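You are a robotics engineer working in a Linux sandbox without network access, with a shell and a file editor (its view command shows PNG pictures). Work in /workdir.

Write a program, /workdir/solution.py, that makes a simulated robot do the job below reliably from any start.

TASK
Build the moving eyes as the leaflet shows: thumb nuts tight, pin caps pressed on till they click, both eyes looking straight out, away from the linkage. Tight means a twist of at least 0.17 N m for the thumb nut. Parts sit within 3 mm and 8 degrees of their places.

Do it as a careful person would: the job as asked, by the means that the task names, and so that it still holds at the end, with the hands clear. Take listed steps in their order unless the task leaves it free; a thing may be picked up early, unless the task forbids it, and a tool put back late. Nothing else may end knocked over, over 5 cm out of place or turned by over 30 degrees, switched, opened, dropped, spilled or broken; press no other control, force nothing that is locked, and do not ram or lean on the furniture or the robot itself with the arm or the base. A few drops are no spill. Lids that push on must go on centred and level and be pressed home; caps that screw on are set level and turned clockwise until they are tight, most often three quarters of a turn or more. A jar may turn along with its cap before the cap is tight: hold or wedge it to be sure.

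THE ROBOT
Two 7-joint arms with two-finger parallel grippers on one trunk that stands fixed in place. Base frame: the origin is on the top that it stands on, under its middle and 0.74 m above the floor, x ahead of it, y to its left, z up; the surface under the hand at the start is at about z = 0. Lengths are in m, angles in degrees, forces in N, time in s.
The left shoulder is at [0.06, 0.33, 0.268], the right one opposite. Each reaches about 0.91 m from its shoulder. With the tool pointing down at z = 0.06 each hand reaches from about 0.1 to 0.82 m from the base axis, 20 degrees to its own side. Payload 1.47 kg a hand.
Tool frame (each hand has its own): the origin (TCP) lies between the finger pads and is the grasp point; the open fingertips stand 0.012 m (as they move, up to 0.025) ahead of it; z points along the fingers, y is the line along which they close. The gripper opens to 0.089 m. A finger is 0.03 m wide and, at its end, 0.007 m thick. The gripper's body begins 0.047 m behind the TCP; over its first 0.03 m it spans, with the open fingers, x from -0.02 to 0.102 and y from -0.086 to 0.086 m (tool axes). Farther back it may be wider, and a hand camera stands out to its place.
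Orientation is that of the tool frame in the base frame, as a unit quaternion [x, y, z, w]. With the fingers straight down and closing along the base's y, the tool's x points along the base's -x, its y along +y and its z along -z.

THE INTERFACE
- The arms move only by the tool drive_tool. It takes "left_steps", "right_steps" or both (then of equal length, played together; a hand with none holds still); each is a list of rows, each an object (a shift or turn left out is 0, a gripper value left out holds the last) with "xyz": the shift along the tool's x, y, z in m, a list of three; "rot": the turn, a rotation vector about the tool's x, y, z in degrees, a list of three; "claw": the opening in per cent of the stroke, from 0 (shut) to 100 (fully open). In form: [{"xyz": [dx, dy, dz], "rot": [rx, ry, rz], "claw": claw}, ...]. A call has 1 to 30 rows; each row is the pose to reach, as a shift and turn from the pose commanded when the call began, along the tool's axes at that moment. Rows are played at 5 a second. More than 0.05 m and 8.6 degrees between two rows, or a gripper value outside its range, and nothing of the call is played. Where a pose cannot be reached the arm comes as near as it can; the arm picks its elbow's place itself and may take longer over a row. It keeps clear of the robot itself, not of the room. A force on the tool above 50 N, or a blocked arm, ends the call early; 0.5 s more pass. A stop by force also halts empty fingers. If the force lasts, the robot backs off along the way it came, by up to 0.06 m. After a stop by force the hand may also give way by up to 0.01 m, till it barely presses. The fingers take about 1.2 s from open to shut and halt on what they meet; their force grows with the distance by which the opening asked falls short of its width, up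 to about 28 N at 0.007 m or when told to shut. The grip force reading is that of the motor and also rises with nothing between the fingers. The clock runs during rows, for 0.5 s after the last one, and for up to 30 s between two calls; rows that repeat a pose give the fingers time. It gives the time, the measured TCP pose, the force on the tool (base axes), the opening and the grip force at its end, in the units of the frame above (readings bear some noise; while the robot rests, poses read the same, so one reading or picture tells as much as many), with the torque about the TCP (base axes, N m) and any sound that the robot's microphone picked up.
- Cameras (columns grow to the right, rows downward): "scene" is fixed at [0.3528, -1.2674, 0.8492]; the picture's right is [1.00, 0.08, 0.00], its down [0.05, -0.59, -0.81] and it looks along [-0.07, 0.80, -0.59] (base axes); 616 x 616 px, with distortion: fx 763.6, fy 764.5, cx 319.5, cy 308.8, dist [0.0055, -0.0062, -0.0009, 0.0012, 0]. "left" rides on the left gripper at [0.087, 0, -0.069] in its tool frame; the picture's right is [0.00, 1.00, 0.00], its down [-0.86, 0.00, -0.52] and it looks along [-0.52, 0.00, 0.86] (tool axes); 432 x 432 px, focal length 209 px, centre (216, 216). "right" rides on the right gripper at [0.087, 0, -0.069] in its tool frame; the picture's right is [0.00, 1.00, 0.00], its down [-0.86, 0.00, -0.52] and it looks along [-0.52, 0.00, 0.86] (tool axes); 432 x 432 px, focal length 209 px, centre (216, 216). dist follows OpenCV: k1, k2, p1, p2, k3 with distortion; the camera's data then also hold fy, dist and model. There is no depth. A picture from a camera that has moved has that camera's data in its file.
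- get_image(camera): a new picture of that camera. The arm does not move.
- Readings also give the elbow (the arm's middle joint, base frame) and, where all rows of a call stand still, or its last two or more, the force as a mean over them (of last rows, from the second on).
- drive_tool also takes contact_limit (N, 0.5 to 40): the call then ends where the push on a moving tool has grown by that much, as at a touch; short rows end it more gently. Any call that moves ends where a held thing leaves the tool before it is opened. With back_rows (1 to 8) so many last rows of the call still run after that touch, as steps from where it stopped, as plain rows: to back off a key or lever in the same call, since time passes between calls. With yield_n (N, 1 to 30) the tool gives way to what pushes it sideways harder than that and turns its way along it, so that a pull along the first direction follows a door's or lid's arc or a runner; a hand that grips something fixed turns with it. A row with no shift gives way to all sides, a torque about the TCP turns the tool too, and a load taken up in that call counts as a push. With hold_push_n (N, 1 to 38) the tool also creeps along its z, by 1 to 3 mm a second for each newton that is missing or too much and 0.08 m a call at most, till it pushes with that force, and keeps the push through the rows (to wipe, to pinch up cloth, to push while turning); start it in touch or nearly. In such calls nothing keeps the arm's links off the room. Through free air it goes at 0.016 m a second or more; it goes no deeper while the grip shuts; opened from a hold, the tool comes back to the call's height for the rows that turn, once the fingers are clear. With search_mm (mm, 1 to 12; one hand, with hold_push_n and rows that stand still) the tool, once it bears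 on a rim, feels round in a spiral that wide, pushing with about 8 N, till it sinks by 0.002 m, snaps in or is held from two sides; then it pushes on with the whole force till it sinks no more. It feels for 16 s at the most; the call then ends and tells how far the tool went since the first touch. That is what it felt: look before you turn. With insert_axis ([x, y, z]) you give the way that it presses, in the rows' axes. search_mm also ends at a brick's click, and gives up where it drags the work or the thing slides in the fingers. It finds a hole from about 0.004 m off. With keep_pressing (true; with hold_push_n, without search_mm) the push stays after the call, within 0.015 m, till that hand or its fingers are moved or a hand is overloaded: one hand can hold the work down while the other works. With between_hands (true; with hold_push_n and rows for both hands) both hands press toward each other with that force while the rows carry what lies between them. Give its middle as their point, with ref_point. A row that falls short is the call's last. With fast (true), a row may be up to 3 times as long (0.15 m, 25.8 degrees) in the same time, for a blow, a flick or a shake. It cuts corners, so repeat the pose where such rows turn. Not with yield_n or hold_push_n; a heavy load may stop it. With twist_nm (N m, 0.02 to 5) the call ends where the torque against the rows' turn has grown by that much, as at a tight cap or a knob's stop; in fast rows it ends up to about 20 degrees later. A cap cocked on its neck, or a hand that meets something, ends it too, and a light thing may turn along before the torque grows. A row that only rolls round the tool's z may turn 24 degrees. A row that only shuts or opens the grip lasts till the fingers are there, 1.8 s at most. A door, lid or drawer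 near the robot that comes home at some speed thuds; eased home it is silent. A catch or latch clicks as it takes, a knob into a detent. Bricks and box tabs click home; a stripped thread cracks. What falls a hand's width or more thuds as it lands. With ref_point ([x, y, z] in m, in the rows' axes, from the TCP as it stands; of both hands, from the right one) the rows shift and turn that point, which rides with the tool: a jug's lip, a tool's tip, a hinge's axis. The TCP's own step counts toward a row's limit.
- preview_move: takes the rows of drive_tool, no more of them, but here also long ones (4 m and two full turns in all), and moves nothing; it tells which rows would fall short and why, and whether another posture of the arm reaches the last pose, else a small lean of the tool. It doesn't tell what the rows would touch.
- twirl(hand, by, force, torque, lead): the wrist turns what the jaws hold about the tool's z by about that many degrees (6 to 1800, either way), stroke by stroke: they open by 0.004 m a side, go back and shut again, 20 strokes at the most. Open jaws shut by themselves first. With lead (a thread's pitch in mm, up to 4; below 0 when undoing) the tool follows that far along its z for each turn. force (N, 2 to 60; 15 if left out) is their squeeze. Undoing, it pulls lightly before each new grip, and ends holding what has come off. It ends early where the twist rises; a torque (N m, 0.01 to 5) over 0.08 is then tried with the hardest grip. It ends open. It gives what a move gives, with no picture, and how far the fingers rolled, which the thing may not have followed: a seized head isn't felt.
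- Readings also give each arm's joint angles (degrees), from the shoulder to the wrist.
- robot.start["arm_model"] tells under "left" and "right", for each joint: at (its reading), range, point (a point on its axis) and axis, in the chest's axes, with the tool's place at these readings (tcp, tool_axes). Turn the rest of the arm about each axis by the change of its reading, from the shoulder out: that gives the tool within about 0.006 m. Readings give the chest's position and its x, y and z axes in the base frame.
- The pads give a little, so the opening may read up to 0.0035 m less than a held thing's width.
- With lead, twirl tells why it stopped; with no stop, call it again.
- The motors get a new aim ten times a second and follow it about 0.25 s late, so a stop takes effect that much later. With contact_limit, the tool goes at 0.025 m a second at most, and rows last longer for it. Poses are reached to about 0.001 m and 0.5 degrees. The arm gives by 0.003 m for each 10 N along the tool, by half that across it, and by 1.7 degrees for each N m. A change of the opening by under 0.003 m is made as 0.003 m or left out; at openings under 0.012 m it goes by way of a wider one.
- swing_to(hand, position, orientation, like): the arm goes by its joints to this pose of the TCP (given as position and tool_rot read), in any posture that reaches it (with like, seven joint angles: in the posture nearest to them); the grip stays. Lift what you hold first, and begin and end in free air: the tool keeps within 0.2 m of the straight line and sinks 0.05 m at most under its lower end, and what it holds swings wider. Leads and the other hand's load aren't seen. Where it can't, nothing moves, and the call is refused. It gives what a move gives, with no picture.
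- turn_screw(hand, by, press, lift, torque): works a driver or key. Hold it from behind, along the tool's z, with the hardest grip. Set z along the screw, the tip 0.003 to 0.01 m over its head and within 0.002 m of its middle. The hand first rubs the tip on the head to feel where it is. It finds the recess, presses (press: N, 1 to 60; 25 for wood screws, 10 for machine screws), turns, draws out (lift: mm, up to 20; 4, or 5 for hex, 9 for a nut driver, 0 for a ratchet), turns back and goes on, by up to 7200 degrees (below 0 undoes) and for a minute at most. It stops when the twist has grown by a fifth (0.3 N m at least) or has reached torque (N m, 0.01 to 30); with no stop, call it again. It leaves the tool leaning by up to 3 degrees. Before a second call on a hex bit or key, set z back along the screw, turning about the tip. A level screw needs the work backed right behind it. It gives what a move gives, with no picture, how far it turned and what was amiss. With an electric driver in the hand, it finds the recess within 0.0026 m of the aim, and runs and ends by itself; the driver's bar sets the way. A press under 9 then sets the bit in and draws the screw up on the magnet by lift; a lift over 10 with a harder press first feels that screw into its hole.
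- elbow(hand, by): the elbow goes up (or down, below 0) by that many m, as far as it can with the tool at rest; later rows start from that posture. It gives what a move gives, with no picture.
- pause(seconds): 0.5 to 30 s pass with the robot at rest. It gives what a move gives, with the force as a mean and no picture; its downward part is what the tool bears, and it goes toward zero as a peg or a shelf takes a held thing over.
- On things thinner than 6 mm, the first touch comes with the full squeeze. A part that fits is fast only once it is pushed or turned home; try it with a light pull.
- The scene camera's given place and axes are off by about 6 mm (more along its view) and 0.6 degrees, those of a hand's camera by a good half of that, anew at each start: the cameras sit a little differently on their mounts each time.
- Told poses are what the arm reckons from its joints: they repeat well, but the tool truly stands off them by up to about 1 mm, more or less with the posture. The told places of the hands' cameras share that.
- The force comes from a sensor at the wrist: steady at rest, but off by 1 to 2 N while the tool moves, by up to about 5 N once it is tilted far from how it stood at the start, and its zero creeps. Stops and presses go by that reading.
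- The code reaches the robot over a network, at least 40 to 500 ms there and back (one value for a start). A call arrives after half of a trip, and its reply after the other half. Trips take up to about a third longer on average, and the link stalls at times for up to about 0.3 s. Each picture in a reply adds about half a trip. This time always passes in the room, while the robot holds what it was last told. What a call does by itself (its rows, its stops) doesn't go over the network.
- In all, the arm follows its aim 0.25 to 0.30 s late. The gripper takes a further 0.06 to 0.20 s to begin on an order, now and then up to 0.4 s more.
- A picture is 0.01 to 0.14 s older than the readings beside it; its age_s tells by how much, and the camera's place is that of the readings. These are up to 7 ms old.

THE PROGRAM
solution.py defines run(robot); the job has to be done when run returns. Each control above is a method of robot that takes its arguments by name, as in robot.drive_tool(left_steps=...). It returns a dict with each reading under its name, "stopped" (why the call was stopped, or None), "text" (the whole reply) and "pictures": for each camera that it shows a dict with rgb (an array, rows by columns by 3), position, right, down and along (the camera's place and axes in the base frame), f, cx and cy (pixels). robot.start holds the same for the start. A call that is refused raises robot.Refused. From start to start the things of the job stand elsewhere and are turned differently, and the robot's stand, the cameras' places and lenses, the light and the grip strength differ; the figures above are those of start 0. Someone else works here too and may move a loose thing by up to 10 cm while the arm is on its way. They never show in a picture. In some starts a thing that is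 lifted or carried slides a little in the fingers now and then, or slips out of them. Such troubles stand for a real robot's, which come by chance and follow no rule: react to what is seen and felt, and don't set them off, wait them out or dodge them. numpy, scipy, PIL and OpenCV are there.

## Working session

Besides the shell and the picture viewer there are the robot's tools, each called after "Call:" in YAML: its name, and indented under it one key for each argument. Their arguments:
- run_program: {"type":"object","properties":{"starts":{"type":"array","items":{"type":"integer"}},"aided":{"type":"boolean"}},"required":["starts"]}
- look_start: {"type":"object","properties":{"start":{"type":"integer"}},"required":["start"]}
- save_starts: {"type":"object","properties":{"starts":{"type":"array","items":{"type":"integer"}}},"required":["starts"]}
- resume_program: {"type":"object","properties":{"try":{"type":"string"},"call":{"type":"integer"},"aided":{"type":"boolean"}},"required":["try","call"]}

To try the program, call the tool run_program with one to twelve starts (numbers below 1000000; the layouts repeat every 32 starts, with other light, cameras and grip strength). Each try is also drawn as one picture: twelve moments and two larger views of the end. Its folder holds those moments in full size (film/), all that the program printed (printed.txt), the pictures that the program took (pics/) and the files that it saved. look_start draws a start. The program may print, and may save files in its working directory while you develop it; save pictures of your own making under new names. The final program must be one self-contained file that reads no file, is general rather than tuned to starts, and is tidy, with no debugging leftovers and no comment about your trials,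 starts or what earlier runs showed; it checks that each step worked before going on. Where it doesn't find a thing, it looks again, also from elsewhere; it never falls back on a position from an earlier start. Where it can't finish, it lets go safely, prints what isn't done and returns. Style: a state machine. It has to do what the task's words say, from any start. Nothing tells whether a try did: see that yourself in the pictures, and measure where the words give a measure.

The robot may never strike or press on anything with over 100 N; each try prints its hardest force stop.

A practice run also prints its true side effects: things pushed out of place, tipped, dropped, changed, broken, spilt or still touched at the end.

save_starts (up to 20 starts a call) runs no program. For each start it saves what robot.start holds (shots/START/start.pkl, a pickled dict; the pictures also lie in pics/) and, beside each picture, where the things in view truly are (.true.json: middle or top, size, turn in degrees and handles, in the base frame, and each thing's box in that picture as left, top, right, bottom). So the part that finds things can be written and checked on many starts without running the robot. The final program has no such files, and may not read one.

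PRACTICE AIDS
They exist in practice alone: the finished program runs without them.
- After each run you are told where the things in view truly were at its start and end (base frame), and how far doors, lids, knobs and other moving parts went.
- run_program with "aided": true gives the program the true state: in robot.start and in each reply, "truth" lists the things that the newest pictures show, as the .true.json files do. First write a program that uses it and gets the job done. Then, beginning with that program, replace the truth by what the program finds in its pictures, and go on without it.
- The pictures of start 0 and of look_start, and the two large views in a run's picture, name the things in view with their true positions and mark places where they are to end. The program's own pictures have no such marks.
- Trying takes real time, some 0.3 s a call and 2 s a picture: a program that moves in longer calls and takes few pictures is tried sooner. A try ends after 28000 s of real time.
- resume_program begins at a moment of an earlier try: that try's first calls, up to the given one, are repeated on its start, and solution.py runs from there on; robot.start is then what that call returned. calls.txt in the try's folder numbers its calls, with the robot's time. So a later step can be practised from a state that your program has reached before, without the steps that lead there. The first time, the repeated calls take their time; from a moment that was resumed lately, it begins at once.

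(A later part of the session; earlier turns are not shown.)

```bash
cd /workdir; cat src/m_job.py
```

```text
# ---------------------------------------------------------------- the job

TIGHT = 0.25            # N m
THREAD_PITCH = 1.0      # mm
MOST_PRESS = 44.0       # N
TRIES_PER_STEP = 20
LOOKS_PER_SEARCH = 14
PROBES = ((0, 0, 0), (0.8, 0, 0), (-0.8, 0, 0), (0, 0.7, 0), (0, -0.7, 0), (0, 0, 1), (0, 0, -1), (1.6, 0, 0), (-1.6, 0, 0),
          (0.8, 0.7, 0), (-0.8, -0.7, 0), (0.8, -0.7, 0), (-0.8, 0.7, 0))      # mm along and across the fingers, degrees


class GiveUp(Exception):
    """The job cannot be finished."""


State = enum.Enum("State", "ORIENT FIND_PLATE CALIBRATE SURVEY CHOOSE SEARCH APPROACH GRASP SET_DOWN CARRY AIM INSERT "
                           "RUN_DOWN RELEASE PRESS VERIFY TIGHTEN RECOVER HUNT RESCUE RESUME INSPECT RETIRE END")


class Job:
    """The state machine: each state is the method of its name and returns the next state."""

    def __init__(self, robot):
        self.rig = Rig(robot)
        self.mover = Mover(self.rig)
        self.bench = self.planner = self.scout = None
        self.first_views = []
        self.uncalibrated = list(HANDS)
        self.move = self.in_hand = self.missing = None
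        self.slack_nuts = [step.name for step in STEPS if step.kind is NUT]
        self.tries = self.looks = self.insertions = 0

    def run(self):
        state = State.ORIENT
        while state is not State.END:
            try:
                state = getattr(self, state.name.lower())()
            except Trouble as trouble:
                print(f"{self.step.name if self.step else 'end'}, {state.name.lower()}: {trouble}")
                if isinstance(trouble, NoWay) and self.planner:
                    self.planner.failures.append((trouble.hand, trouble.goal))
                self.tries += 1
                state = State.RECOVER if self.tries <= TRIES_PER_STEP + 3 else State.RETIRE
            except GiveUp as reason:
                print(f"Giving up: {reason}.")
                state = State.RETIRE
        undone = [step.name for step in STEPS if self.bench is None or step.name not in self.bench.fitted]
        print("Not done: " + ", ".join(undone) + "." if undone else "The moving eyes are built.")

    # ------------------------------------------------------------ helpers

    @property
    def step(self):
        """The first step of the leaflet that is not done."""
        return next((step for step in STEPS if self.bench is None or step.name not in self.bench.fitted), None)

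    @property
    def hand(self):
        return self.move.hand

    @property
    def tool(self):
        return self.rig.tool(self.hand)

    def held(self):
        """The part in the hand as a list of (shape, pose)."""
        return [] if self.in_hand is None else [(self.move.part.kind.shape, self.tool @ self.in_hand)]

    def hold(self, in_hand):
        """Notes the pose of the part in the tool's frame, or None for an empty hand."""
        self.in_hand = in_hand
        points = [] if in_hand is None else carry(in_hand, self.move.part.kind.shape.edges[::6, :3])
        self.mover.loads[self.hand] = np.reshape(points, (-1, 3))

    def travel(self, hand, goal, *onward):
        self.mover.room, self.mover.clutter = self.bench.room, self.bench.clutter()
        self.mover.travel(hand, goal, onward)

    def look_round(self, hand):
        """Takes a picture and learns from it what lies on the table."""
        view = self.rig.look(hand)
        if self.bench.plate is not None and hand not in self.uncalibrated and visible_share(view, self.bench.plate, self.bench.room) > 0.6:
            self.bench.follow_plate([view], self.held())
        shown = self.bench.take_in(view, self.held())
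        self.scout.note(view)
        if self.missing:
            self.missing.note(view)
        self.mover.room = self.bench.room
        return view, shown

    def look_from(self, hand, T):
        """Looks round from a pose with the fingers wide open; None if the hand does not get there."""
        try:
            self.travel(hand, T)
        except NoWay:
            return None
        if self.rig.width(hand) < 0.8 * STROKE:
            self.rig.grip(hand, STROKE)
        return self.look_round(hand)[0]

    def look_at(self, point):
        """Views of a point from up to three sides."""
        options, views = self.scout.close_ups(point), []

        def worth(option):
            hand, T, sight, worth = option
            fresh = min((np.linalg.norm(sight - unit(point - view.eye)) for view in views), default=0.0)
            return worth + min(fresh, 0.9) - 0.3 * apart(self.rig.tool(hand), T)[0]

        for _ in range(9):
            if options and len(views) < 3:
                options.sort(key=worth)
                hand, T, *_ = options.pop()
                views += filter(None, [self.look_from(hand, T)])
        return views

    def explore(self, least=0.0):
        """Looks from the most telling station that a hand gets to; None if there is none."""
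        while station := self.scout.next_station(least):
            if view := self.look_from(*station):
                return view
        return None

    def lower(self, goal, limit, pace=3 * MM, via=()):
        """Moves gently toward a pose until it is reached or the push has grown by the limit; tells whether it touched."""
        pace = max(pace, apart(self.tool, goal)[0] / 25)
        rows = self.rig.rows(self.hand, [*via, *between([self.tool, *via][-1], goal, pace), goal])
        if self.rig.drive(self.hand, rows, contact_limit=limit)["stopped"]:
            self.check_held()
            return True
        if apart(self.tool, goal)[0] > 4 * MM:
            raise NoWay(self.hand, goal)
        return False

    def close_in(self, goal):
        """Brings the open fingers gently round a part."""
        if self.lower(goal, 6) and apart(self.tool, goal)[0] > 2.5 * MM:
            self.planner.failures.append((self.hand, goal))
            raise Trouble("the fingers met something on the way down")

    def rise(self, height):
        self.rig.line(self.hand, raised(self.tool, height))

    def holding(self):
        return self.in_hand is not None and self.rig.width(self.hand) > self.move.width - SQUEEZE + 3.5 * MM

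    def check_held(self):
        if self.in_hand is not None and not self.holding():
            raise Trouble(f"the {self.move.part.kind.name} is no longer in the hand")

    def squeeze(self):
        """Shuts the fingers on the part; opens them again if what they meet has not its width."""
        self.rig.grip(self.hand, self.move.width - SQUEEZE)
        width = self.rig.width(self.hand)
        if abs(width - self.move.width + MM) > 3.4 * MM:
            self.let_go(self.tool[:3, 3])
            raise Trouble(f"the fingers shut to {width / MM:.1f} mm")

    def let_go(self, point):
        """Opens the fingers. The part counts as missing near a point until it has been seen again."""
        self.hold(None)
        self.missing = Hunt(self.bench, self.move.part.kind, point)
        self.rig.grip(self.hand, max(self.move.width + RELEASE_OPENING, self.rig.width(self.hand) + 4 * MM))

    def seat(self):
        """The place of the part in the hand, in the base frame."""
        return self.bench.plate @ self.bench.seat(self.step) @ turned(z=self.move.seat_turn)

    def seated_tool(self, turn=0.0):
        """The tool's pose with the held part in its place."""
        seat = self.seat()
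        return flat(*seat[:3, 3], yaw_of(seat) + turn) @ inverse(self.in_hand)

    # ------------------------------------------------------------ getting to know the bench

    def orient(self):
        """Finds the plane of the leaflets, and with it the wall, from small steps of both cameras."""
        points = np.zeros((0, 3))
        for roll in (0, 70, 70, 70):
            for hand in HANDS:
                start = self.rig.tool(hand)
                if roll:
                    start = start @ turned(z=-roll * np.sign(self.rig.robot.start[hand + "_joint angles"][6]))
                    start = pose(self.first_views[3 * HANDS.index(hand)].tool[:3, 3], start[:3, :3])
                    self.rig.line(hand, start)
                back = unit((self.rig.arms[hand].shoulder - start[:3, 3]) * [1, 1, 0])
                views = [self.rig.look(hand)]
                for k in (1, 2):
                    self.rig.line(hand, pose(k * (0.022 * back + 0.015 * UP)) @ start)
                    views.append(self.rig.look(hand))
                points = np.vstack([points, corner_points(views)])
                self.first_views += views
            floor, count = leaning_plane(points, np.arange(-200, 20, 0.5), 5 * MM)
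            if count >= 25:
                break
        else:
            raise GiveUp("the leaflet is not to be seen")
        self.first_views = self.first_views[2::3]
        self.lay_out(floor, None)
        return State.FIND_PLATE

    def lay_out(self, floor, plate):
        """Starts the picture of the bench afresh from the first views."""
        tints = {hand: table_tint([view for view in self.first_views if view.hand == hand], floor) for hand in HANDS}
        self.bench = Bench(floor, tints, [np.zeros(3)] + [arm.shoulder for arm in self.rig.arms.values()])
        self.bench.plate, self.mover.room = plate, self.bench.room
        self.planner, self.scout = Planner(self.mover, self.bench), Scout(self.mover, self.bench)

    def find_plate(self):
        """Looks for the plate, in the first pictures and then from elsewhere."""
        views = self.first_views if self.bench.plate is None else []
        looks = itertools.chain(views, (self.explore() for _ in range(LOOKS_PER_SEARCH)))
        found = (find_plate(view, self.bench.room, self.bench.fitted.values()) for view in looks if view)
        self.bench.plate = next((T for T in found if T is not None), None)
        if self.bench.plate is None:
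            raise GiveUp("the plate is not to be seen")
        for view in views:
            self.bench.take_in(view)
        return State.CALIBRATE

    def calibrate(self):
        """Learns how a hand's camera sits on its mount by looking at the plate from several sides."""
        if not self.uncalibrated:
            for view in self.first_views:
                view.mount = self.rig.mounts[view.hand]
            self.lay_out(foot_line(self.first_views, self.bench.tints, self.bench.floor), self.bench.plate)
            for view in self.first_views:
                self.bench.take_in(view)
                self.scout.note(view)
            return State.SURVEY
        hand, centre = self.uncalibrated[0], self.bench.plate[:3, 3]
        arm, views = self.rig.arms[hand], []
        radius, bearing = arm.polar(centre)
        middle = flat(*arm.shoulder[:2], 0, bearing) @ flat(np.clip(radius, 0.3, 0.62))
        rolls = np.array([45, 135, 225, 315])[::1 if self.rig.joints(hand)[6] > 0 else -1]
        for roll, (ahead, aside, height) in zip(rolls, ((-0.03, 0.07, 0.23), (0.03, 0, 0.14), (-0.03, -0.07, 0.21), (0.03, 0, 0.13))):
            for shift, turn, lift in itertools.product((0, 0.06, 0.12), (0, 25, -25), (0, 0.06)):
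                T = middle @ flat(yaw=roll + turn) @ downward(ahead + shift, aside, height + lift)
                if self.planner.comfort(hand, T, STROKE, self.bench.clutter(), 0.03) > 0.3:
                    with contextlib.suppress(NoWay):
                        self.travel(hand, T)
                        views.append(self.look_round(hand)[0])
                        break
        views = [view for view in views if visible_share(view, self.bench.plate, self.bench.room) > 0.5]
        if len(views) >= 2:
            mount, plate, support = calibrate(views, self.bench.plate, self.bench.room)
            if support < 0.7 - 0.05 * self.tries:
                self.tries += 1
                if self.tries > 5:
                    raise GiveUp("the plate does not look as it should")
                return State.FIND_PLATE
            self.rig.mounts[hand], self.bench.plate = mount, plate
            self.first_views += views
        self.uncalibrated.remove(hand)
        return State.CALIBRATE

    def survey(self):
        """Looks over the table until little of it is unseen."""
        return State.SURVEY if self.explore(least=5.0) else State.CHOOSE

    # ------------------------------------------------------------ fetching a part

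    def choose(self):
        """Picks a part, a hand and a grasp for the next step."""
        if self.step is None:
            return State.INSPECT
        if self.tries > TRIES_PER_STEP:
            raise GiveUp(f"the {self.step.name} did not go in")
        if self.slack_nuts and all(name in self.bench.fitted for name in self.slack_nuts) and self.step.kind is not NUT:
            return State.TIGHTEN
        if self.missing:
            return State.HUNT
        self.move = self.planner.choose(self.step)
        return State.APPROACH if self.move else State.SEARCH

    def search(self):
        """Looks again from elsewhere for a part that is missing or seems out of reach."""
        self.looks += 1
        seen = [part for part in self.bench.loose if part.kind is self.step.kind]
        for part in seen:
            self.scout.doubt(part.pose[:3, 3], 0.08)
        if self.looks == LOOKS_PER_SEARCH // 2 and not seen:
            self.missing = Hunt(self.bench, self.step.kind, self.bench.plate[:3, 3])
        elif self.looks > LOOKS_PER_SEARCH or not self.explore():
            raise GiveUp(f"no {self.step.kind.name} was found within reach")
        return State.CHOOSE

    def approach(self):
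        """Goes over the part and makes sure that it still lies there."""
        move, part, kind = self.move, self.move.part, self.move.part.kind
        self.travel(self.hand, raised(move.pick, APPROACH_HEIGHT), move.pick)
        self.rig.grip(self.hand, move.opening)
        view, shown = self.look_round(self.hand)
        seen = [seen for seen in shown if seen.kind is kind and apart(seen.pose, part.pose)[0] < 0.02]
        if not seen:
            T, support = fit([view], kind.shape, part.pose, ON_TABLE, self.bench.assembly())
            if part not in self.bench.loose or support < 0.55:
                self.bench.loose = [known for known in self.bench.loose if known is not part]
                self.scout.doubt(part.pose[:3, 3], 0.12)
                raise Trouble(f"the {kind.name} is not where it was")
            seen = [self.bench.note(Part(kind, T, support, 0.2))]
        turn = min(kind.like, key=lambda turn: apart(seen[0].pose @ turned(z=turn), part.pose)[1])
        seen[0].pose = seen[0].pose @ turned(z=turn)
        if kind.like is ANY_TURN:
            seen[0].pose = pose(seen[0].pose[:3, 3], part.pose[:3, :3])
        distance, angle = apart(seen[0].pose, part.pose)
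        move.part = seen[0]
        if distance > 0.012 or angle > 12 or self.planner.at_table(move) < min(0.3, 0.5 * move.score):
            self.tries += 0.5
            return State.CHOOSE
        return State.GRASP

< truncated lines 315-325 >
...se.remove(part)
        self.squeeze()
        in_hand = inverse(self.tool) @ T @ flat(move.hold * MM) @ turned(z=move.skew) @ flat(-move.hold * MM)
        if not kind.round:
            in_hand[:3, :3] = inverse(move.grasp)[:3, :3]
        in_hand[1, 3] = 0.0
        self.hold(in_hand)
        self.insertions = 0
        self.rise(0.03)
        return State.CARRY if move.spot is None else State.SET_DOWN

    def set_down(self):
        """Leaves the part on a free spot of the table."""
        move, goal = self.move, self.move.spot @ inverse(self.in_hand)
        self.travel(self.hand, raised(goal, 0.04), goal)
        self.lower(raised(goal, -2 * MM), 4, 2 * MM)
        self.let_go(move.spot[:3, 3])
        if isinstance(move, Move):
            self.missing = None
            self.bench.note(Part(move.part.kind, move.spot, 0.6, 0.3))
        clear = self.tool @ flat(z=-0.025)
        self.rig.follow(self.hand, [clear, *between(clear, raised(clear, 0.05))])
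        self.look_round(self.hand)
        self.tries += 1
        return State.CHOOSE

    # ------------------------------------------------------------ fitting it

    def measure(self):
        """Takes a picture and measures the held part, the plate and the parts that bear the place."""
        self.check_held()
        view, kind = self.rig.look(self.hand), self.move.part.kind
        sigma = spread(1.5, 1.5, 0.5, 0.3, 0.3, 0.01 if kind.like is ANY_TURN else 2)
        T, support = fit([view], kind.shape, self.tool @ self.in_hand, sigma)
        if support > 0.3:
            self.hold(inverse(self.tool) @ T)
        if not self.bench.follow_plate([view], self.held()):
            raise Trouble("the plate is not where it was")
        for name in {name for name, _, _ in self.step.points} - {"plate"}:
            self.bench.follow_part(name, [view], self.held())

    def carry(self):
        """Takes the part over the plate, a little aside so that the camera sees its place."""
        goal = self.seated_tool()
        lift = max(self.bench.top() + 0.016 - self.seat()[2, 3], (self.step.kind.entry + 16) * MM)
        beside = [raised(goal, lift) @ flat(y=side * 0.026) for side in (1, -1, 0)]
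        comforts = [self.planner.comfort(self.hand, T, self.rig.width(self.hand), [], 1.0e-3) for T in beside]
        self.travel(self.hand, beside[int(np.argmax(np.minimum(comforts, [0.5, 0.5, 0.1])))], goal)
        self.measure()
        return State.CARRY if apart(self.seated_tool(), goal)[0] > 0.015 else State.AIM

    def aim(self):
        """Brings the part just over its pins and lines it up with them."""
        hover = raised(self.seated_tool(), (self.step.kind.entry + 4) * MM)
        self.rig.follow(self.hand, thinned([self.tool, raised(hover, self.tool[2, 3] - hover[2, 3]), hover], 0.02))
        self.measure()
        self.rig.line(self.hand, raised(self.seated_tool(), (self.step.kind.entry + 2) * MM))
        return State.INSERT

    def probe(self):
        """Tries a long part lightly at places round the aim until it goes in; returns the pose to go down to, or None."""
        for x, y, yaw in PROBES:
            goal = flat(*carry(flat(yaw=yaw_of(self.tool)), (x * MM, y * MM, 0))) @ self.seated_tool(yaw)
            over, inside = (raised(goal, (self.step.kind.entry + height) * MM) for height in (2, -3.5))
            if not self.lower(inside, 3, 0.45 * MM, via=[raised(self.tool, max(0.0, over[2, 3] - self.tool[2, 3])), over]):
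                return goal
        return None

    def insert(self):
        """Lowers the part; where it bears on a rim, feels for the hole."""
        kind = self.step.kind
        goal = raised(self.seated_tool(), kind.proud * MM) if kind.round else self.probe()
        if goal is not None:
            self.lower(raised(goal, -3 * MM), 5, 1.5 * MM)
            if kind is NUT or (kind.round and self.tool[2, 3] - goal[2, 3] > 2 * MM):
                self.rig.drive(self.hand, [{}] * 5, hold_push_n=8 if kind is NUT else 12, search_mm=3, insert_axis=(-self.tool[2, :3]).tolist())
            elif self.tool[2, 3] - goal[2, 3] > 2 * MM:
                self.lower(raised(goal, -3 * MM), 10, MM)
            if self.tool[2, 3] - goal[2, 3] < (1.7 if kind is NUT else 2.2) * MM:
                return State.RUN_DOWN if kind is NUT else State.RELEASE
        self.insertions += 1
        self.rise(self.seated_tool()[2, 3] + (kind.entry + 12) * MM - self.tool[2, 3])
        if self.insertions >= 3:
            raise Trouble(f"the {kind.name} does not go down")
        return State.CARRY

    def stroke(self, degrees):
        """Turns the nut between the fingers by one stroke and rolls the open hand back; tells whether it is tight."""
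        start = self.tool
        stopped = self.rig.call("twirl", hand=self.hand, by=degrees, lead=THREAD_PITCH, torque=TIGHT)["stopped"] or ""
        if stopped and "torque asked" not in stopped:
            raise Trouble(f"the nut does not turn as it should: {stopped}")
        back = wrap(yaw_of(self.tool) - yaw_of(start) + 90) - 90
        count = max(1, math.ceil(abs(back) / 22))
        self.rig.drive(self.hand, [{"rot": [0, 0, back * k / count]} for k in range(1, count + 1)])
        return bool(stopped)

    def run_down(self):
        """Turns the nut down until it nearly touches the strap, which would tip under a single tight nut."""
        self.hold(None)
        self.missing = Hunt(self.bench, NUT, self.tool[:3, 3])
        length, gap = self.planner.stroke(self.hand, self.tool)[1], NUT.proud
        for _ in range(40):
            degrees = min(length, 360 * (gap - 0.3) / THREAD_PITCH)
            if self.stroke(degrees):
                return State.RELEASE
            view, gap = self.rig.look(self.hand), gap - THREAD_PITCH * degrees / 360
            self.bench.follow_plate([view])
            T, support = fit([view], NUT.shape, raised(self.seat(), gap * MM), spread(0.2, 0.2, 3, 0.3, 0.3, 0.01))
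            if support < 0.3:
                raise Trouble("the nut is not on its stud")
            gap = (T[2, 3] - self.seat()[2, 3]) / MM
            if gap < 0.7:
                return State.RELEASE
        raise Trouble("the nut does not go down its stud")

    def release(self):
        """Opens the fingers and lifts them off the part."""
        kind = self.step.kind
        self.let_go(self.tool[:3, 3])
        self.rise(0.016 if kind is CAP else 0.05)
        return State.PRESS if kind is CAP else State.VERIFY

    def press(self):
        """Presses the cap with the shut fingertips, keeping them over the pin, until it clicks."""
        seat = self.seat()
        goal = flat(*seat[:2, 3], seat[2, 3] + CAP.height + finger_reach(0), yaw_of(self.tool) + 180) @ DOWN @ turned(y=self.move.lean)
        self.rig.line(self.hand, raised(goal, 0.012))
        self.rig.grip(self.hand, 0.0)
        idle = self.rig.force(self.hand)
        self.lower(raised(goal, -2 * MM), 4)
        anchor, pushed, clicked = self.tool[:3, 3], np.zeros(3), "heard" in self.rig.state
        while not clicked and (self.rig.force(self.hand) - idle)[2] < MOST_PRESS - 5 and pushed[2] > -0.026:
            step = (anchor - self.tool[:3, 3]) * [1, 1, 0] - 1.5 * MM * UP
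            pushed += step
            reply = self.rig.drive(self.hand, [{"xyz": (step @ self.tool[:3, :3]).tolist()}])
            clicked = "snap" in str(reply.get("heard"))
            if reply["stopped"]:
                break
        depth = self.tool[2, 3] - goal[2, 3]
        self.rig.drive(self.hand, [{"xyz": (k * -pushed / 3 @ self.tool[:3, :3]).tolist()} for k in (1, 2, 3)])
        self.rise(0.04)
        if not clicked and depth > 1.5 * MM:
            raise Trouble("the cap did not click")
        return State.VERIFY

    def verify(self):
        """Looks whether the part sits in its place."""
        step, view = self.step, self.rig.look(self.hand)
        if not self.bench.follow_plate([view]):
            raise Trouble("the plate is not where it was")
        seat = self.seat()
        sigma = spread(1.5, 1.5, 0.3, 0.3, 0.3, 0.01 if step.kind.like is ANY_TURN else 4)
        T, support = fit([view], step.kind.shape, seat, sigma, self.bench.assembly())
        distance, angle = apart(T, seat)
        if support < 0.3 or distance > 2.8 * MM or angle > 7:
            raise Trouble(f"the {step.kind.name} is not seen in its place")
        return self.accept(T)

    def accept(self, T):
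        """Enters the part of the step as fitted, at the pose at which it was seen."""
        step, T = self.step, inverse(self.bench.plate) @ T
        self.bench.fitted[step.name] = Part(step.kind, flat(*T[:2, 3], step.z * MM, yaw_of(T)))
        self.missing, self.tries, self.looks = None, 0, 0
        self.planner.failures.clear()
        print(f"The {step.name} is in its place.")
        return State.CHOOSE

    def go_over(self, step):
        """Brings an open hand over a nut or cap that is on its pin; returns the tool's pose for gripping it in its place."""
        part = Part(step.kind, self.bench.plate @ self.bench.seat(step))
        moves = [Move(0.0, part, hand, 0, turn, 0) for hand in HANDS for turn in range(0, 360, 30)]
        self.move = max(moves, key=lambda move: self.planner.at_seat(move, part.pose)
                        - np.dot(apart(self.rig.tool(move.hand), move.pick), (0.2, 0.0005)))
        self.travel(self.hand, raised(self.move.pick, 0.035), self.move.pick)
        self.rig.grip(self.hand, self.move.opening)
        if not self.bench.follow_plate([self.rig.look(self.hand)]):
            raise Trouble("the plate is not to be seen")
        goal = self.bench.plate @ self.bench.seat(step) @ self.move.grasp
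        if apart(goal, self.move.pick)[0] > 0.01:
            raise Trouble("the plate is not where it was")
        return goal

    def tighten(self):
        """Takes hold of a nut that has been run down and turns it until it is tight."""
        name = self.slack_nuts[-1]
        goal = self.go_over(next(step for step in STEPS if step.name == name))
        self.rig.line(self.hand, raised(goal, 0.02))
        self.close_in(raised(goal, 0.5 * MM))
        length = self.planner.stroke(self.hand, self.tool)[1]
        if not any(self.stroke(length) for _ in range(1800 // length)):
            raise Trouble(f"the {name} does not get tight")
        self.rise(0.035)
        self.slack_nuts.remove(name)
        print(f"The {name} is tight.")
        return State.CHOOSE

    # ------------------------------------------------------------ troubles and the end

    def recover(self):
        """Gets the hand clear after a trouble and takes stock."""
        if self.bench is None:
            raise GiveUp("the arms do not move")
        if self.move is None:
            return State.CALIBRATE if self.bench.plate is not None else State.FIND_PLATE
        if self.holding():
            self.rise(max(0.0, self.bench.top() + 0.016 - (self.tool @ self.in_hand)[2, 3]))
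            moves = [self.planner.set_down(dataclasses.replace(self.move, score=1.0), spot, yaw)
                     for spot in self.planner.free_spots([self.hand], self.tool[:3, 3]) for yaw in range(0, 360, 45)]
            if not moves:
                raise GiveUp("there is no free spot on the table")
            self.move = max(moves, key=lambda move: move.score)
            return State.SET_DOWN
        if self.in_hand is not None:
            self.let_go(self.tool[:3, 3])
            self.scout.doubt(self.tool[:3, 3], 0.15)
        self.rise(max(0.0, 0.13 - self.tool[2, 3]))
        self.look_round(self.hand)
        return State.CHOOSE

    def hunt(self):
        """Examines one place after another for a missing part, and looks farther afield when none is left."""
        hunt = self.missing
        point = hunt.next_place()
        if point is not None and len(views := self.look_at(point)) > 1:
            hunt.examine(views, point)
        if not hunt.sure():
            if hunt.hopeless() or (point is None and not self.explore()):
                self.missing = None
            return State.CHOOSE
        part, seat = hunt.found, self.bench.plate @ self.bench.seat(self.step)
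        self.bench.clear(part)
        if tilt_of(part.pose) < 10 and abs(part.pose[2, 3]) < 4 * MM:
            self.bench.note(Part(part.kind, flat(*part.pose[:2, 3], 0, yaw_of(part.pose)), part.merit, 0.25))
            self.missing = None
            return State.CHOOSE
        askew = 0 if part.kind.like is ANY_TURN else wrap(yaw_of(part.pose) - yaw_of(seat), 360 / len(part.kind.like))
        if apart(part.pose, seat)[0] > (part.kind.proud + 2) * MM or max(tilt_of(part.pose), abs(askew)) > 6:
            return State.RESCUE
        return State.RESUME if part.kind.proud else self.accept(part.pose)

    def rescue(self):
        """Takes a part that has fallen over or onto the plate, to stand it up on the table."""
        part = self.missing.found
        self.missing = Hunt(self.bench, part.kind, part.pose[:3, 3])
        move = plan_rescue(self.planner, part)
        if move is None:
            self.tries += 4
            raise Trouble(f"the fallen {part.kind.name} cannot be taken hold of")
        self.move = move
        self.travel(self.hand, raised(move.pick @ flat(z=-0.04), 0.04), move.pick)
        self.rig.grip(self.hand, move.opening)
        self.rig.line(self.hand, move.pick @ flat(z=-0.04))
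        self.close_in(move.pick)
        self.squeeze()
        self.hold(inverse(self.tool) @ part.pose)
        if self.lower(raised(self.tool @ flat(z=-0.01), 0.03), 12, 2 * MM):
            self.let_go(part.pose[:3, 3])
            self.planner.failures.append((self.hand, move.pick))
            raise Trouble(f"the fallen {part.kind.name} is caught")
        return State.SET_DOWN

    def resume(self):
        """Goes back to a nut or cap that is on its pin but may not be home."""
        height = self.missing.found.pose[2, 3] - self.step.z * MM
        self.missing = Hunt(self.bench, self.step.kind, self.missing.found.pose[:3, 3])
        goal = self.go_over(self.step)
        if self.step.kind is CAP:
            return State.PRESS
        self.rig.line(self.hand, raised(goal, 0.02))
        self.close_in(raised(goal, max(height, 0.5 * MM)))
        return State.RUN_DOWN

    def inspect(self):
        return State.RETIRE

    def retire(self):
        """Lets go of what is still held, on whatever lies under it, and lifts the hands clear of the work."""
        if self.in_hand is not None:
            with contextlib.suppress(Trouble):
                self.lower(raised(self.tool, -self.tool[2, 3]), 4)
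            with contextlib.suppress(Trouble):
                self.let_go(self.tool[:3, 3])
                self.rise(APPROACH_HEIGHT)
        for hand in HANDS if self.bench else ():
            with contextlib.suppress(Trouble):
                self.travel(hand, self.mover.via(hand, self.rig.tool(hand), 0.25, True))
        return State.END


def run(robot):
    Job(robot).run()
```

```bash
cd /workdir; sed -n 312,328p src/m_job.py; cat src/a_base.py src/b_arm.py src/c_shapes.py
```

```text
            return State.CHOOSE
        return State.GRASP

    def grasp(self):
        """Goes down around the part, shuts the fingers and lifts it."""
        move, part, kind = self.move, self.move.part, self.move.part.kind
        goal = move.pick
        self.rig.line(self.hand, raised(goal, kind.height + 0.012))
        self.close_in(goal)
        sigma = spread(2, 2, 0.01, 0.01, 0.01, 0.01 if kind.like is ANY_TURN else 3)
        T, support = fit([self.rig.look(self.hand)], kind.shape, part.pose, sigma, self.bench.assembly())
        if support < 0.3 or apart(T, part.pose)[0] > 4 * MM:
            raise Trouble(f"the {kind.name} is not between the fingers")
        self.bench.loose.remove(part)
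        self.squeeze()
        in_hand = inverse(self.tool) @ T @ flat(move.hold * MM) @ turned(z=move.skew) @ flat(-move.hold * MM)
        if not kind.round:
"""Builds the eye mechanism of the leaflet with a two-armed robot."""
import contextlib
import dataclasses
import enum
import functools
import itertools
import math

import cv2
import numpy as np
from scipy import ndimage
from scipy.optimize import least_squares
from scipy.spatial import ConvexHull
from scipy.spatial.transform import Rotation

MM = 0.001
HANDS = ("left", "right")
UP = np.array([0.0, 0.0, 1.0])


# ---------------------------------------------------------------- poses (4 x 4 matrices)

def unit(v):
    v = np.asarray(v, float)
    return v / max(np.linalg.norm(v), 1e-12)


def wrap(angle, period=360.0):
    """The angle in degrees, brought within half a period of zero."""
    return (angle + period / 2) % period - period / 2


def rotation(vector):
    """The matrix of a rotation vector in radians."""
    return cv2.Rodrigues(np.asarray(vector, float))[0]


def pose(position=(0, 0, 0), axes=None):
    T = np.eye(4)
    T[:3, 3] = position
    if axes is not None:
        T[:3, :3] = axes
    return T


def flat(x=0.0, y=0.0, z=0.0, yaw=0.0):
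    """An upright pose, turned by yaw degrees."""
    return pose((x, y, z), rotation(UP * math.radians(yaw)))


def turned(x=0.0, y=0.0, z=0.0):
    """A pure turn by a rotation vector in degrees."""
    return pose(axes=rotation(np.radians([x, y, z])))


def inverse(T):
    return pose(-T[:3, :3].T @ T[:3, 3], T[:3, :3].T)


def carry(T, points):
    return np.asarray(points, float) @ T[:3, :3].T + T[:3, 3]


def raised(T, height):
    return flat(z=height) @ T


def yaw_of(T):
    return math.degrees(math.atan2(T[1, 0], T[0, 0]))


def tilt_of(T):
    return math.degrees(math.acos(np.clip(T[2, 2], -1, 1)))


def difference(A, B):
    """Shift (m) and rotation vector (degrees) from A to B, in the axes of A."""
    D = inverse(A) @ B
    return D[:3, 3], Rotation.from_matrix(D[:3, :3]).as_rotvec(degrees=True)


def apart(A, B):
    """Distance (m) and angle (degrees) between two poses."""
    shift, turn = difference(A, B)
    return float(np.linalg.norm(shift)), float(np.linalg.norm(turn))


def nudge(step):
    """The pose of a small step: three shifts, then a rotation vector in radians."""
    return pose(step[:3], rotation(step[3:]))


DOWN = pose(axes=np.diag([-1.0, 1.0, -1.0]))


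def downward(x, y, z, yaw=0.0):
    """A tool pose with the fingers straight down; the hand's camera looks toward yaw."""
    return flat(x, y, z, yaw) @ DOWN


# ---------------------------------------------------------------- arm kinematics

POLE = (np.array([[-0.018, 0, 0.11], [-0.034, 0, 0.15], [-0.05, 0, 0.19], [-0.064, 0, 0.24], [-0.074, 0, 0.29],
                  [-0.08, 0, 0.34], [-0.09, 0, 0.42], [-0.1, 0, 0.5], [-0.11, 0, 0.58]]),
        np.array([0.022, 0.025, 0.028, 0.03, 0.03, 0.03, 0.03, 0.03, 0.03]))


def gap_between(first, second):
    """The least gap between two sets of spheres, each given as (centres, radii)."""
    distances = np.linalg.norm(first[0][:, None] - second[0][None], axis=2)
    return float((distances - first[1][:, None] - second[1][None]).min())


class Kinematics:
    """One arm's joint chain, from the model that the robot tells."""

    def __init__(self, model, chest):
        self.reading = np.array(model["at"], float)
        self.limits = np.array(model["range"], float)
        self.points = carry(chest, model["point"])
        self.axes = np.array([unit(a) for a in model["axis"]]) @ chest[:3, :3].T
        axes = Rotation.from_matrix(np.array(model["tool_axes"]).T).as_matrix()
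        self.tool = chest @ pose(model["tcp"], axes)
        self.shoulder = self.points[0]
        self.sense = float(np.sign(self.axes[0][2]))

    def chain(self, joints):
        """The tool's pose and each joint's point and axis at these angles."""
        T, points, axes = np.eye(4), [], []
        for point, axis, angle in zip(self.points, self.axes, np.radians(joints - self.reading)):
            points.append(T[:3, :3] @ point + T[:3, 3])
            axes.append(T[:3, :3] @ axis)
            R = rotation(axis * angle)
            T = T @ pose(point - R @ point, R)
        return T @ self.tool, np.array(points), np.array(axes)

    def polar(self, point):
        """Distance and bearing (degrees) of a point from the arm's base."""
        dx, dy = np.asarray(point)[:2] - self.shoulder[:2]
        return math.hypot(dx, dy), math.degrees(math.atan2(dy, dx))

    def solve(self, target):
        """Joint angles for a tool pose with the elbow upright; None out of reach."""
        bearing = self.polar(carry(target, (0, 0, -0.25)))[1]
        joints = np.array([bearing * self.sense, 15, 0, 115, 0, 50, 0.0])
        T, _, axes = self.chain(joints)
        joints[6] = math.degrees(math.atan2(np.cross(T[:3, 0], target[:3, 0]) @ axes[6], T[:3, 0] @ target[:3, 0]))
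        joints = self.track(joints, target, free=(0, 1, 3, 4, 5, 6), steps=25)
        if joints is not None:
            joints[6] = wrap(joints[6])
        return joints

    def track(self, joints, target, free=range(7), steps=8):
        """The joint angles that reach a pose by the least motion; None out of reach."""
        joints, free = np.array(joints, float), list(free)
        for _ in range(steps):
            T, points, axes = self.chain(joints)
            turn = cv2.Rodrigues(target[:3, :3] @ T[:3, :3].T)[0][:, 0]
            error = np.r_[target[:3, 3] - T[:3, 3], 0.3 * turn]
            if np.abs(error).max() < MM:
                return joints
            J = np.hstack([np.cross(axes, T[:3, 3] - points), 0.3 * axes])[free].T
            step = np.degrees(J.T @ np.linalg.solve(J @ J.T + 1e-4 * np.eye(6), error))
            joints[free] += step * min(1.0, 25 / np.abs(step).max())
        return None

    def slack(self, joints):
        """Degrees left to a stretched elbow or to a limit of any joint but the last."""
        room = np.minimum(joints - self.limits[:, 0], self.limits[:, 1] - joints)
        return min(room[:6].min(), joints[3] - 24)

    def spheres(self, joints):
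        """The arm as two sets of spheres: base to elbow, and forearm to fingertips."""
        T, p, axes = self.chain(joints)
        foot, shoulder, elbow, wrist = self.shoulder * [1, 1, 0], p[0], p[3], p[4]
        bend = wrist + axes[4] * ((elbow - wrist) @ axes[4])
        inner = [(foot + UP * z, 0.055) for z in (0.02, 0.08, 0.14, 0.2)]
        inner += [(shoulder, 0.065), (shoulder + 0.055 * axes[1], 0.055), (elbow, 0.085)]
        inner += [(shoulder + k * (p[2] - shoulder), 0.06) for k in (0.3, 0.55, 0.8)]
        outer = [(bend + k * (wrist - bend), 0.055) for k in (0.2, 0.4, 0.6, 0.8)] + [(wrist, 0.07)]
        hand = (((0, 0, -0.25), 0.05), ((0, 0, -0.19), 0.047), ((0, 0, -0.13), 0.055), ((0, 0.035, -0.06), 0.04),
                ((0, -0.035, -0.06), 0.04), ((0, 0, -0.02), 0.033), ((0, 0, 0.008), 0.025),
                ((0.094, 0, -0.084), 0.027), ((-0.045, 0, -0.1), 0.028))
        outer += [(carry(T, point), radius) for point, radius in hand]
        return [(np.array([c for c, _ in part]), np.array([r for _, r in part])) for part in (inner, outer)]


# ---------------------------------------------------------------- shapes (sizes in mm)

EDGE_SPACING = 1.37 * MM


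def circle(x, y, radius, sides=24):
    a = np.arange(sides) * 2 * np.pi / sides
    return np.c_[x + radius * np.cos(a), y + radius * np.sin(a)]


def rectangle(x0, x1, y0, y1, corner=0.0):
    if not corner:
        return np.array([[x0, y0], [x1, y0], [x1, y1], [x0, y1]], float)
    c = corner
    return np.array([[x0 + c, y0], [x1 - c, y0], [x1, y0 + c], [x1, y1 - c],
                     [x1 - c, y1], [x0 + c, y1], [x0, y1 - c], [x0, y0 + c]], float)


def level(outline, z):
    return np.c_[outline, np.full(len(outline), float(z))] * MM


def edge(a, b, normal, other, weight=1.0, sharp=True):
    """Samples along an edge between two faces: point, step, both normals, weight, sharpness."""
    count = max(1, math.ceil(np.linalg.norm(b - a) / EDGE_SPACING))
    step = (b - a) / count
    points = a + (np.arange(count)[:, None] + 0.5) * step
    return np.c_[points, np.tile(np.r_[step, normal, other, weight, sharp], (count, 1))]


def mark(ring, normal=UP, weight=1.0):
    """A closed line drawn on a face, as the rim of a hole."""
    return np.vstack([edge(a, b, normal, normal, weight) for a, b in zip(ring, np.roll(ring, -1, 0))])


class Solid:
    """A convex solid: its corners, the planes of its faces, and samples of the edges that a camera can see."""
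    corners = planes = None
    edges = np.zeros((0, 14))

    def wire(self, spacing):
        """Points along the lines where two faces meet."""
        faces = abs(self.corners @ self.planes[:, :3].T - self.planes[:, 3]) < 0.01 * MM
        lines = [(self.corners[i], self.corners[j]) for i, j in itertools.combinations(range(len(faces)), 2)
                 if (faces[i] & faces[j]).sum() > 1]
        inner = [np.linspace(a, b, math.ceil(np.linalg.norm(b - a) / spacing) + 1)[1:-1] for a, b in lines]
        return np.vstack([self.corners, *inner])


class Prism(Solid):
    """A convex upright prism; top, side and foot weigh how well those edges show."""

    def __init__(self, outline, z0, z1, top=1.0, side=1.0, foot=0.6):
        low, high = level(outline, z0), level(outline, z1)
        along = np.roll(low, -1, 0) - low
        normals = np.cross(along, UP) / np.linalg.norm(along, axis=1)[:, None]
        self.corners = np.vstack([low, high])
        self.planes = np.vstack([np.c_[normals, (normals * low).sum(1)], [*UP, z1 * MM], [*-UP, -z0 * MM]])
        edges = []
        for i, normal in enumerate(normals):
            j = (i + 1) % len(low)
            edges += [edge(high[i], high[j], normal, UP, top), edge(low[i], low[j], normal, -UP, foot),
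                      edge(low[j], high[j], normal, normals[j], side, normal @ normals[j] < 0.5)]
        self.edges = np.vstack(edges)


def box(x0, x1, y0, y1, z0, z1, corner=0.0, **weights):
    return Prism(rectangle(x0, x1, y0, y1, corner), z0, z1, **weights)


def cylinder(x, y, radius, z0, z1, **weights):
    return Prism(circle(x, y, radius, 32 if radius > 5 else 12), z0, z1, **weights)


class Hull(Solid):
    """The convex hull of some points; none of its edges are looked for."""

    def __init__(self, points):
        self.corners = np.array(points, float) * MM
        self.planes = np.unique(ConvexHull(self.corners).equations.round(6), axis=0) * [1, 1, 1, -1]


class RoundedBox(Hull):
    """A box with rounded edges, which show only where they form its outline."""

    def __init__(self, low, high, radius):
        middle, half = np.add(low, high) / 2, np.subtract(high, low) / 2 - radius
        lines = []
        for (u, v, along), angle in itertools.product((np.roll(np.eye(3), k, 0) for k in range(3)), range(15, 360, 30)):
            before, out, after = (math.cos(a) * u + math.sin(a) * v for a in np.radians([angle - 15, angle, angle + 15]))
            centre = middle + np.sign(out) * half + 1.02 * radius * out
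            lines.append((centre - along * half, centre + along * half, before, after))
        super().__init__([end for line in lines for end in line[:2]])
        self.edges = np.vstack([edge(a * MM, b * MM, before, after, sharp=False) for a, b, before, after in lines])


class Ball(Hull):
    """A sphere about the z axis, cut off flat at z = 0."""

    def __init__(self, height, radius):
        super().__init__(np.vstack([level(circle(0, 0, radius * math.cos(a), 14), max(0.0, height + radius * math.sin(a)))
                                    for a in np.radians([-45, -22, 0, 22, 45, 67, 85])]) / MM)
        self.centre, self.radius = UP * height * MM, radius * MM

    def limb(self, eye):
        """Edge samples on the outline as it is seen from the eye."""
        sight = eye - self.centre
        toward, sine = unit(sight), min(self.radius / np.linalg.norm(sight), 0.99)
        u = unit(np.cross(toward, [0.3, 0.5, 0.1]))
        v = np.cross(toward, u)
        a = np.arange(72)[:, None] * np.pi / 36
        radius = self.radius * math.sqrt(1 - sine ** 2)
        points = self.centre + toward * self.radius * sine + radius * (np.cos(a) * u + np.sin(a) * v)
        steps = radius * np.pi / 36 * (np.cos(a) * v - np.sin(a) * u)
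        samples = np.c_[points, steps, np.tile(np.r_[toward, -toward, 1, 1], (72, 1))]
        return samples[points[:, 2] > MM]


class Shape:
    """A rigid thing made of convex solids, with the edges that a camera can see."""

    def __init__(self, solids, marks=()):
        self.solids = solids
        edges = np.vstack([s.edges for s in solids] + list(marks))
        self.edges = edges[edges[:, 12] > 0]
        self.corners = np.vstack([s.corners for s in solids])
        self.spheres = []
        for solid in solids:
            centre = (solid.corners.min(0) + solid.corners.max(0)) / 2
            self.spheres.append((centre, np.linalg.norm(solid.corners - centre, axis=1).max()))

    def samples(self, eye):
        """The edge samples that face the eye (given in the shape's frame)."""
        return np.vstack([self.edges] + [s.limb(eye) for s in self.solids if isinstance(s, Ball)])

    def facing(self, samples, eye):
        sight = eye - samples[:, :3]
        first, second = (sight * samples[:, 6:9]).sum(1) > 0, (sight * samples[:, 9:12]).sum(1) > 0
        return np.where(samples[:, 13] > 0, first | second, first ^ second)

    def hides(self, eye, points, margin):
        """Which points lie behind or within the solids, grown by the margin."""
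        rays = points - eye
        units = rays / np.linalg.norm(rays, axis=1)[:, None]
        hidden = np.zeros(len(points), bool)
        for solid, (centre, radius) in zip(self.solids, self.spheres):
            offset = centre - eye
            near = np.flatnonzero(offset @ offset - (units @ offset) ** 2 < (radius + 2 * abs(margin)) ** 2)
            if len(near):
                room = solid.planes[:, 3] + margin - solid.planes[:, :3] @ eye
                speed = rays[near] @ solid.planes[:, :3].T + 1e-12
                when = room / speed
                enter = np.where(speed < 0, when, 0).max(1)
                leave = np.where(speed > 0, when, 1).min(1)
                hidden[near] |= enter < np.minimum(leave, 1)
        return hidden

    def distance(self, points):
        """How far each point lies outside the shape (a lower bound; below 0 inside)."""
        return np.min([(points @ s.planes[:, :3].T - s.planes[:, 3]).max(1) for s in self.solids], axis=0)
```

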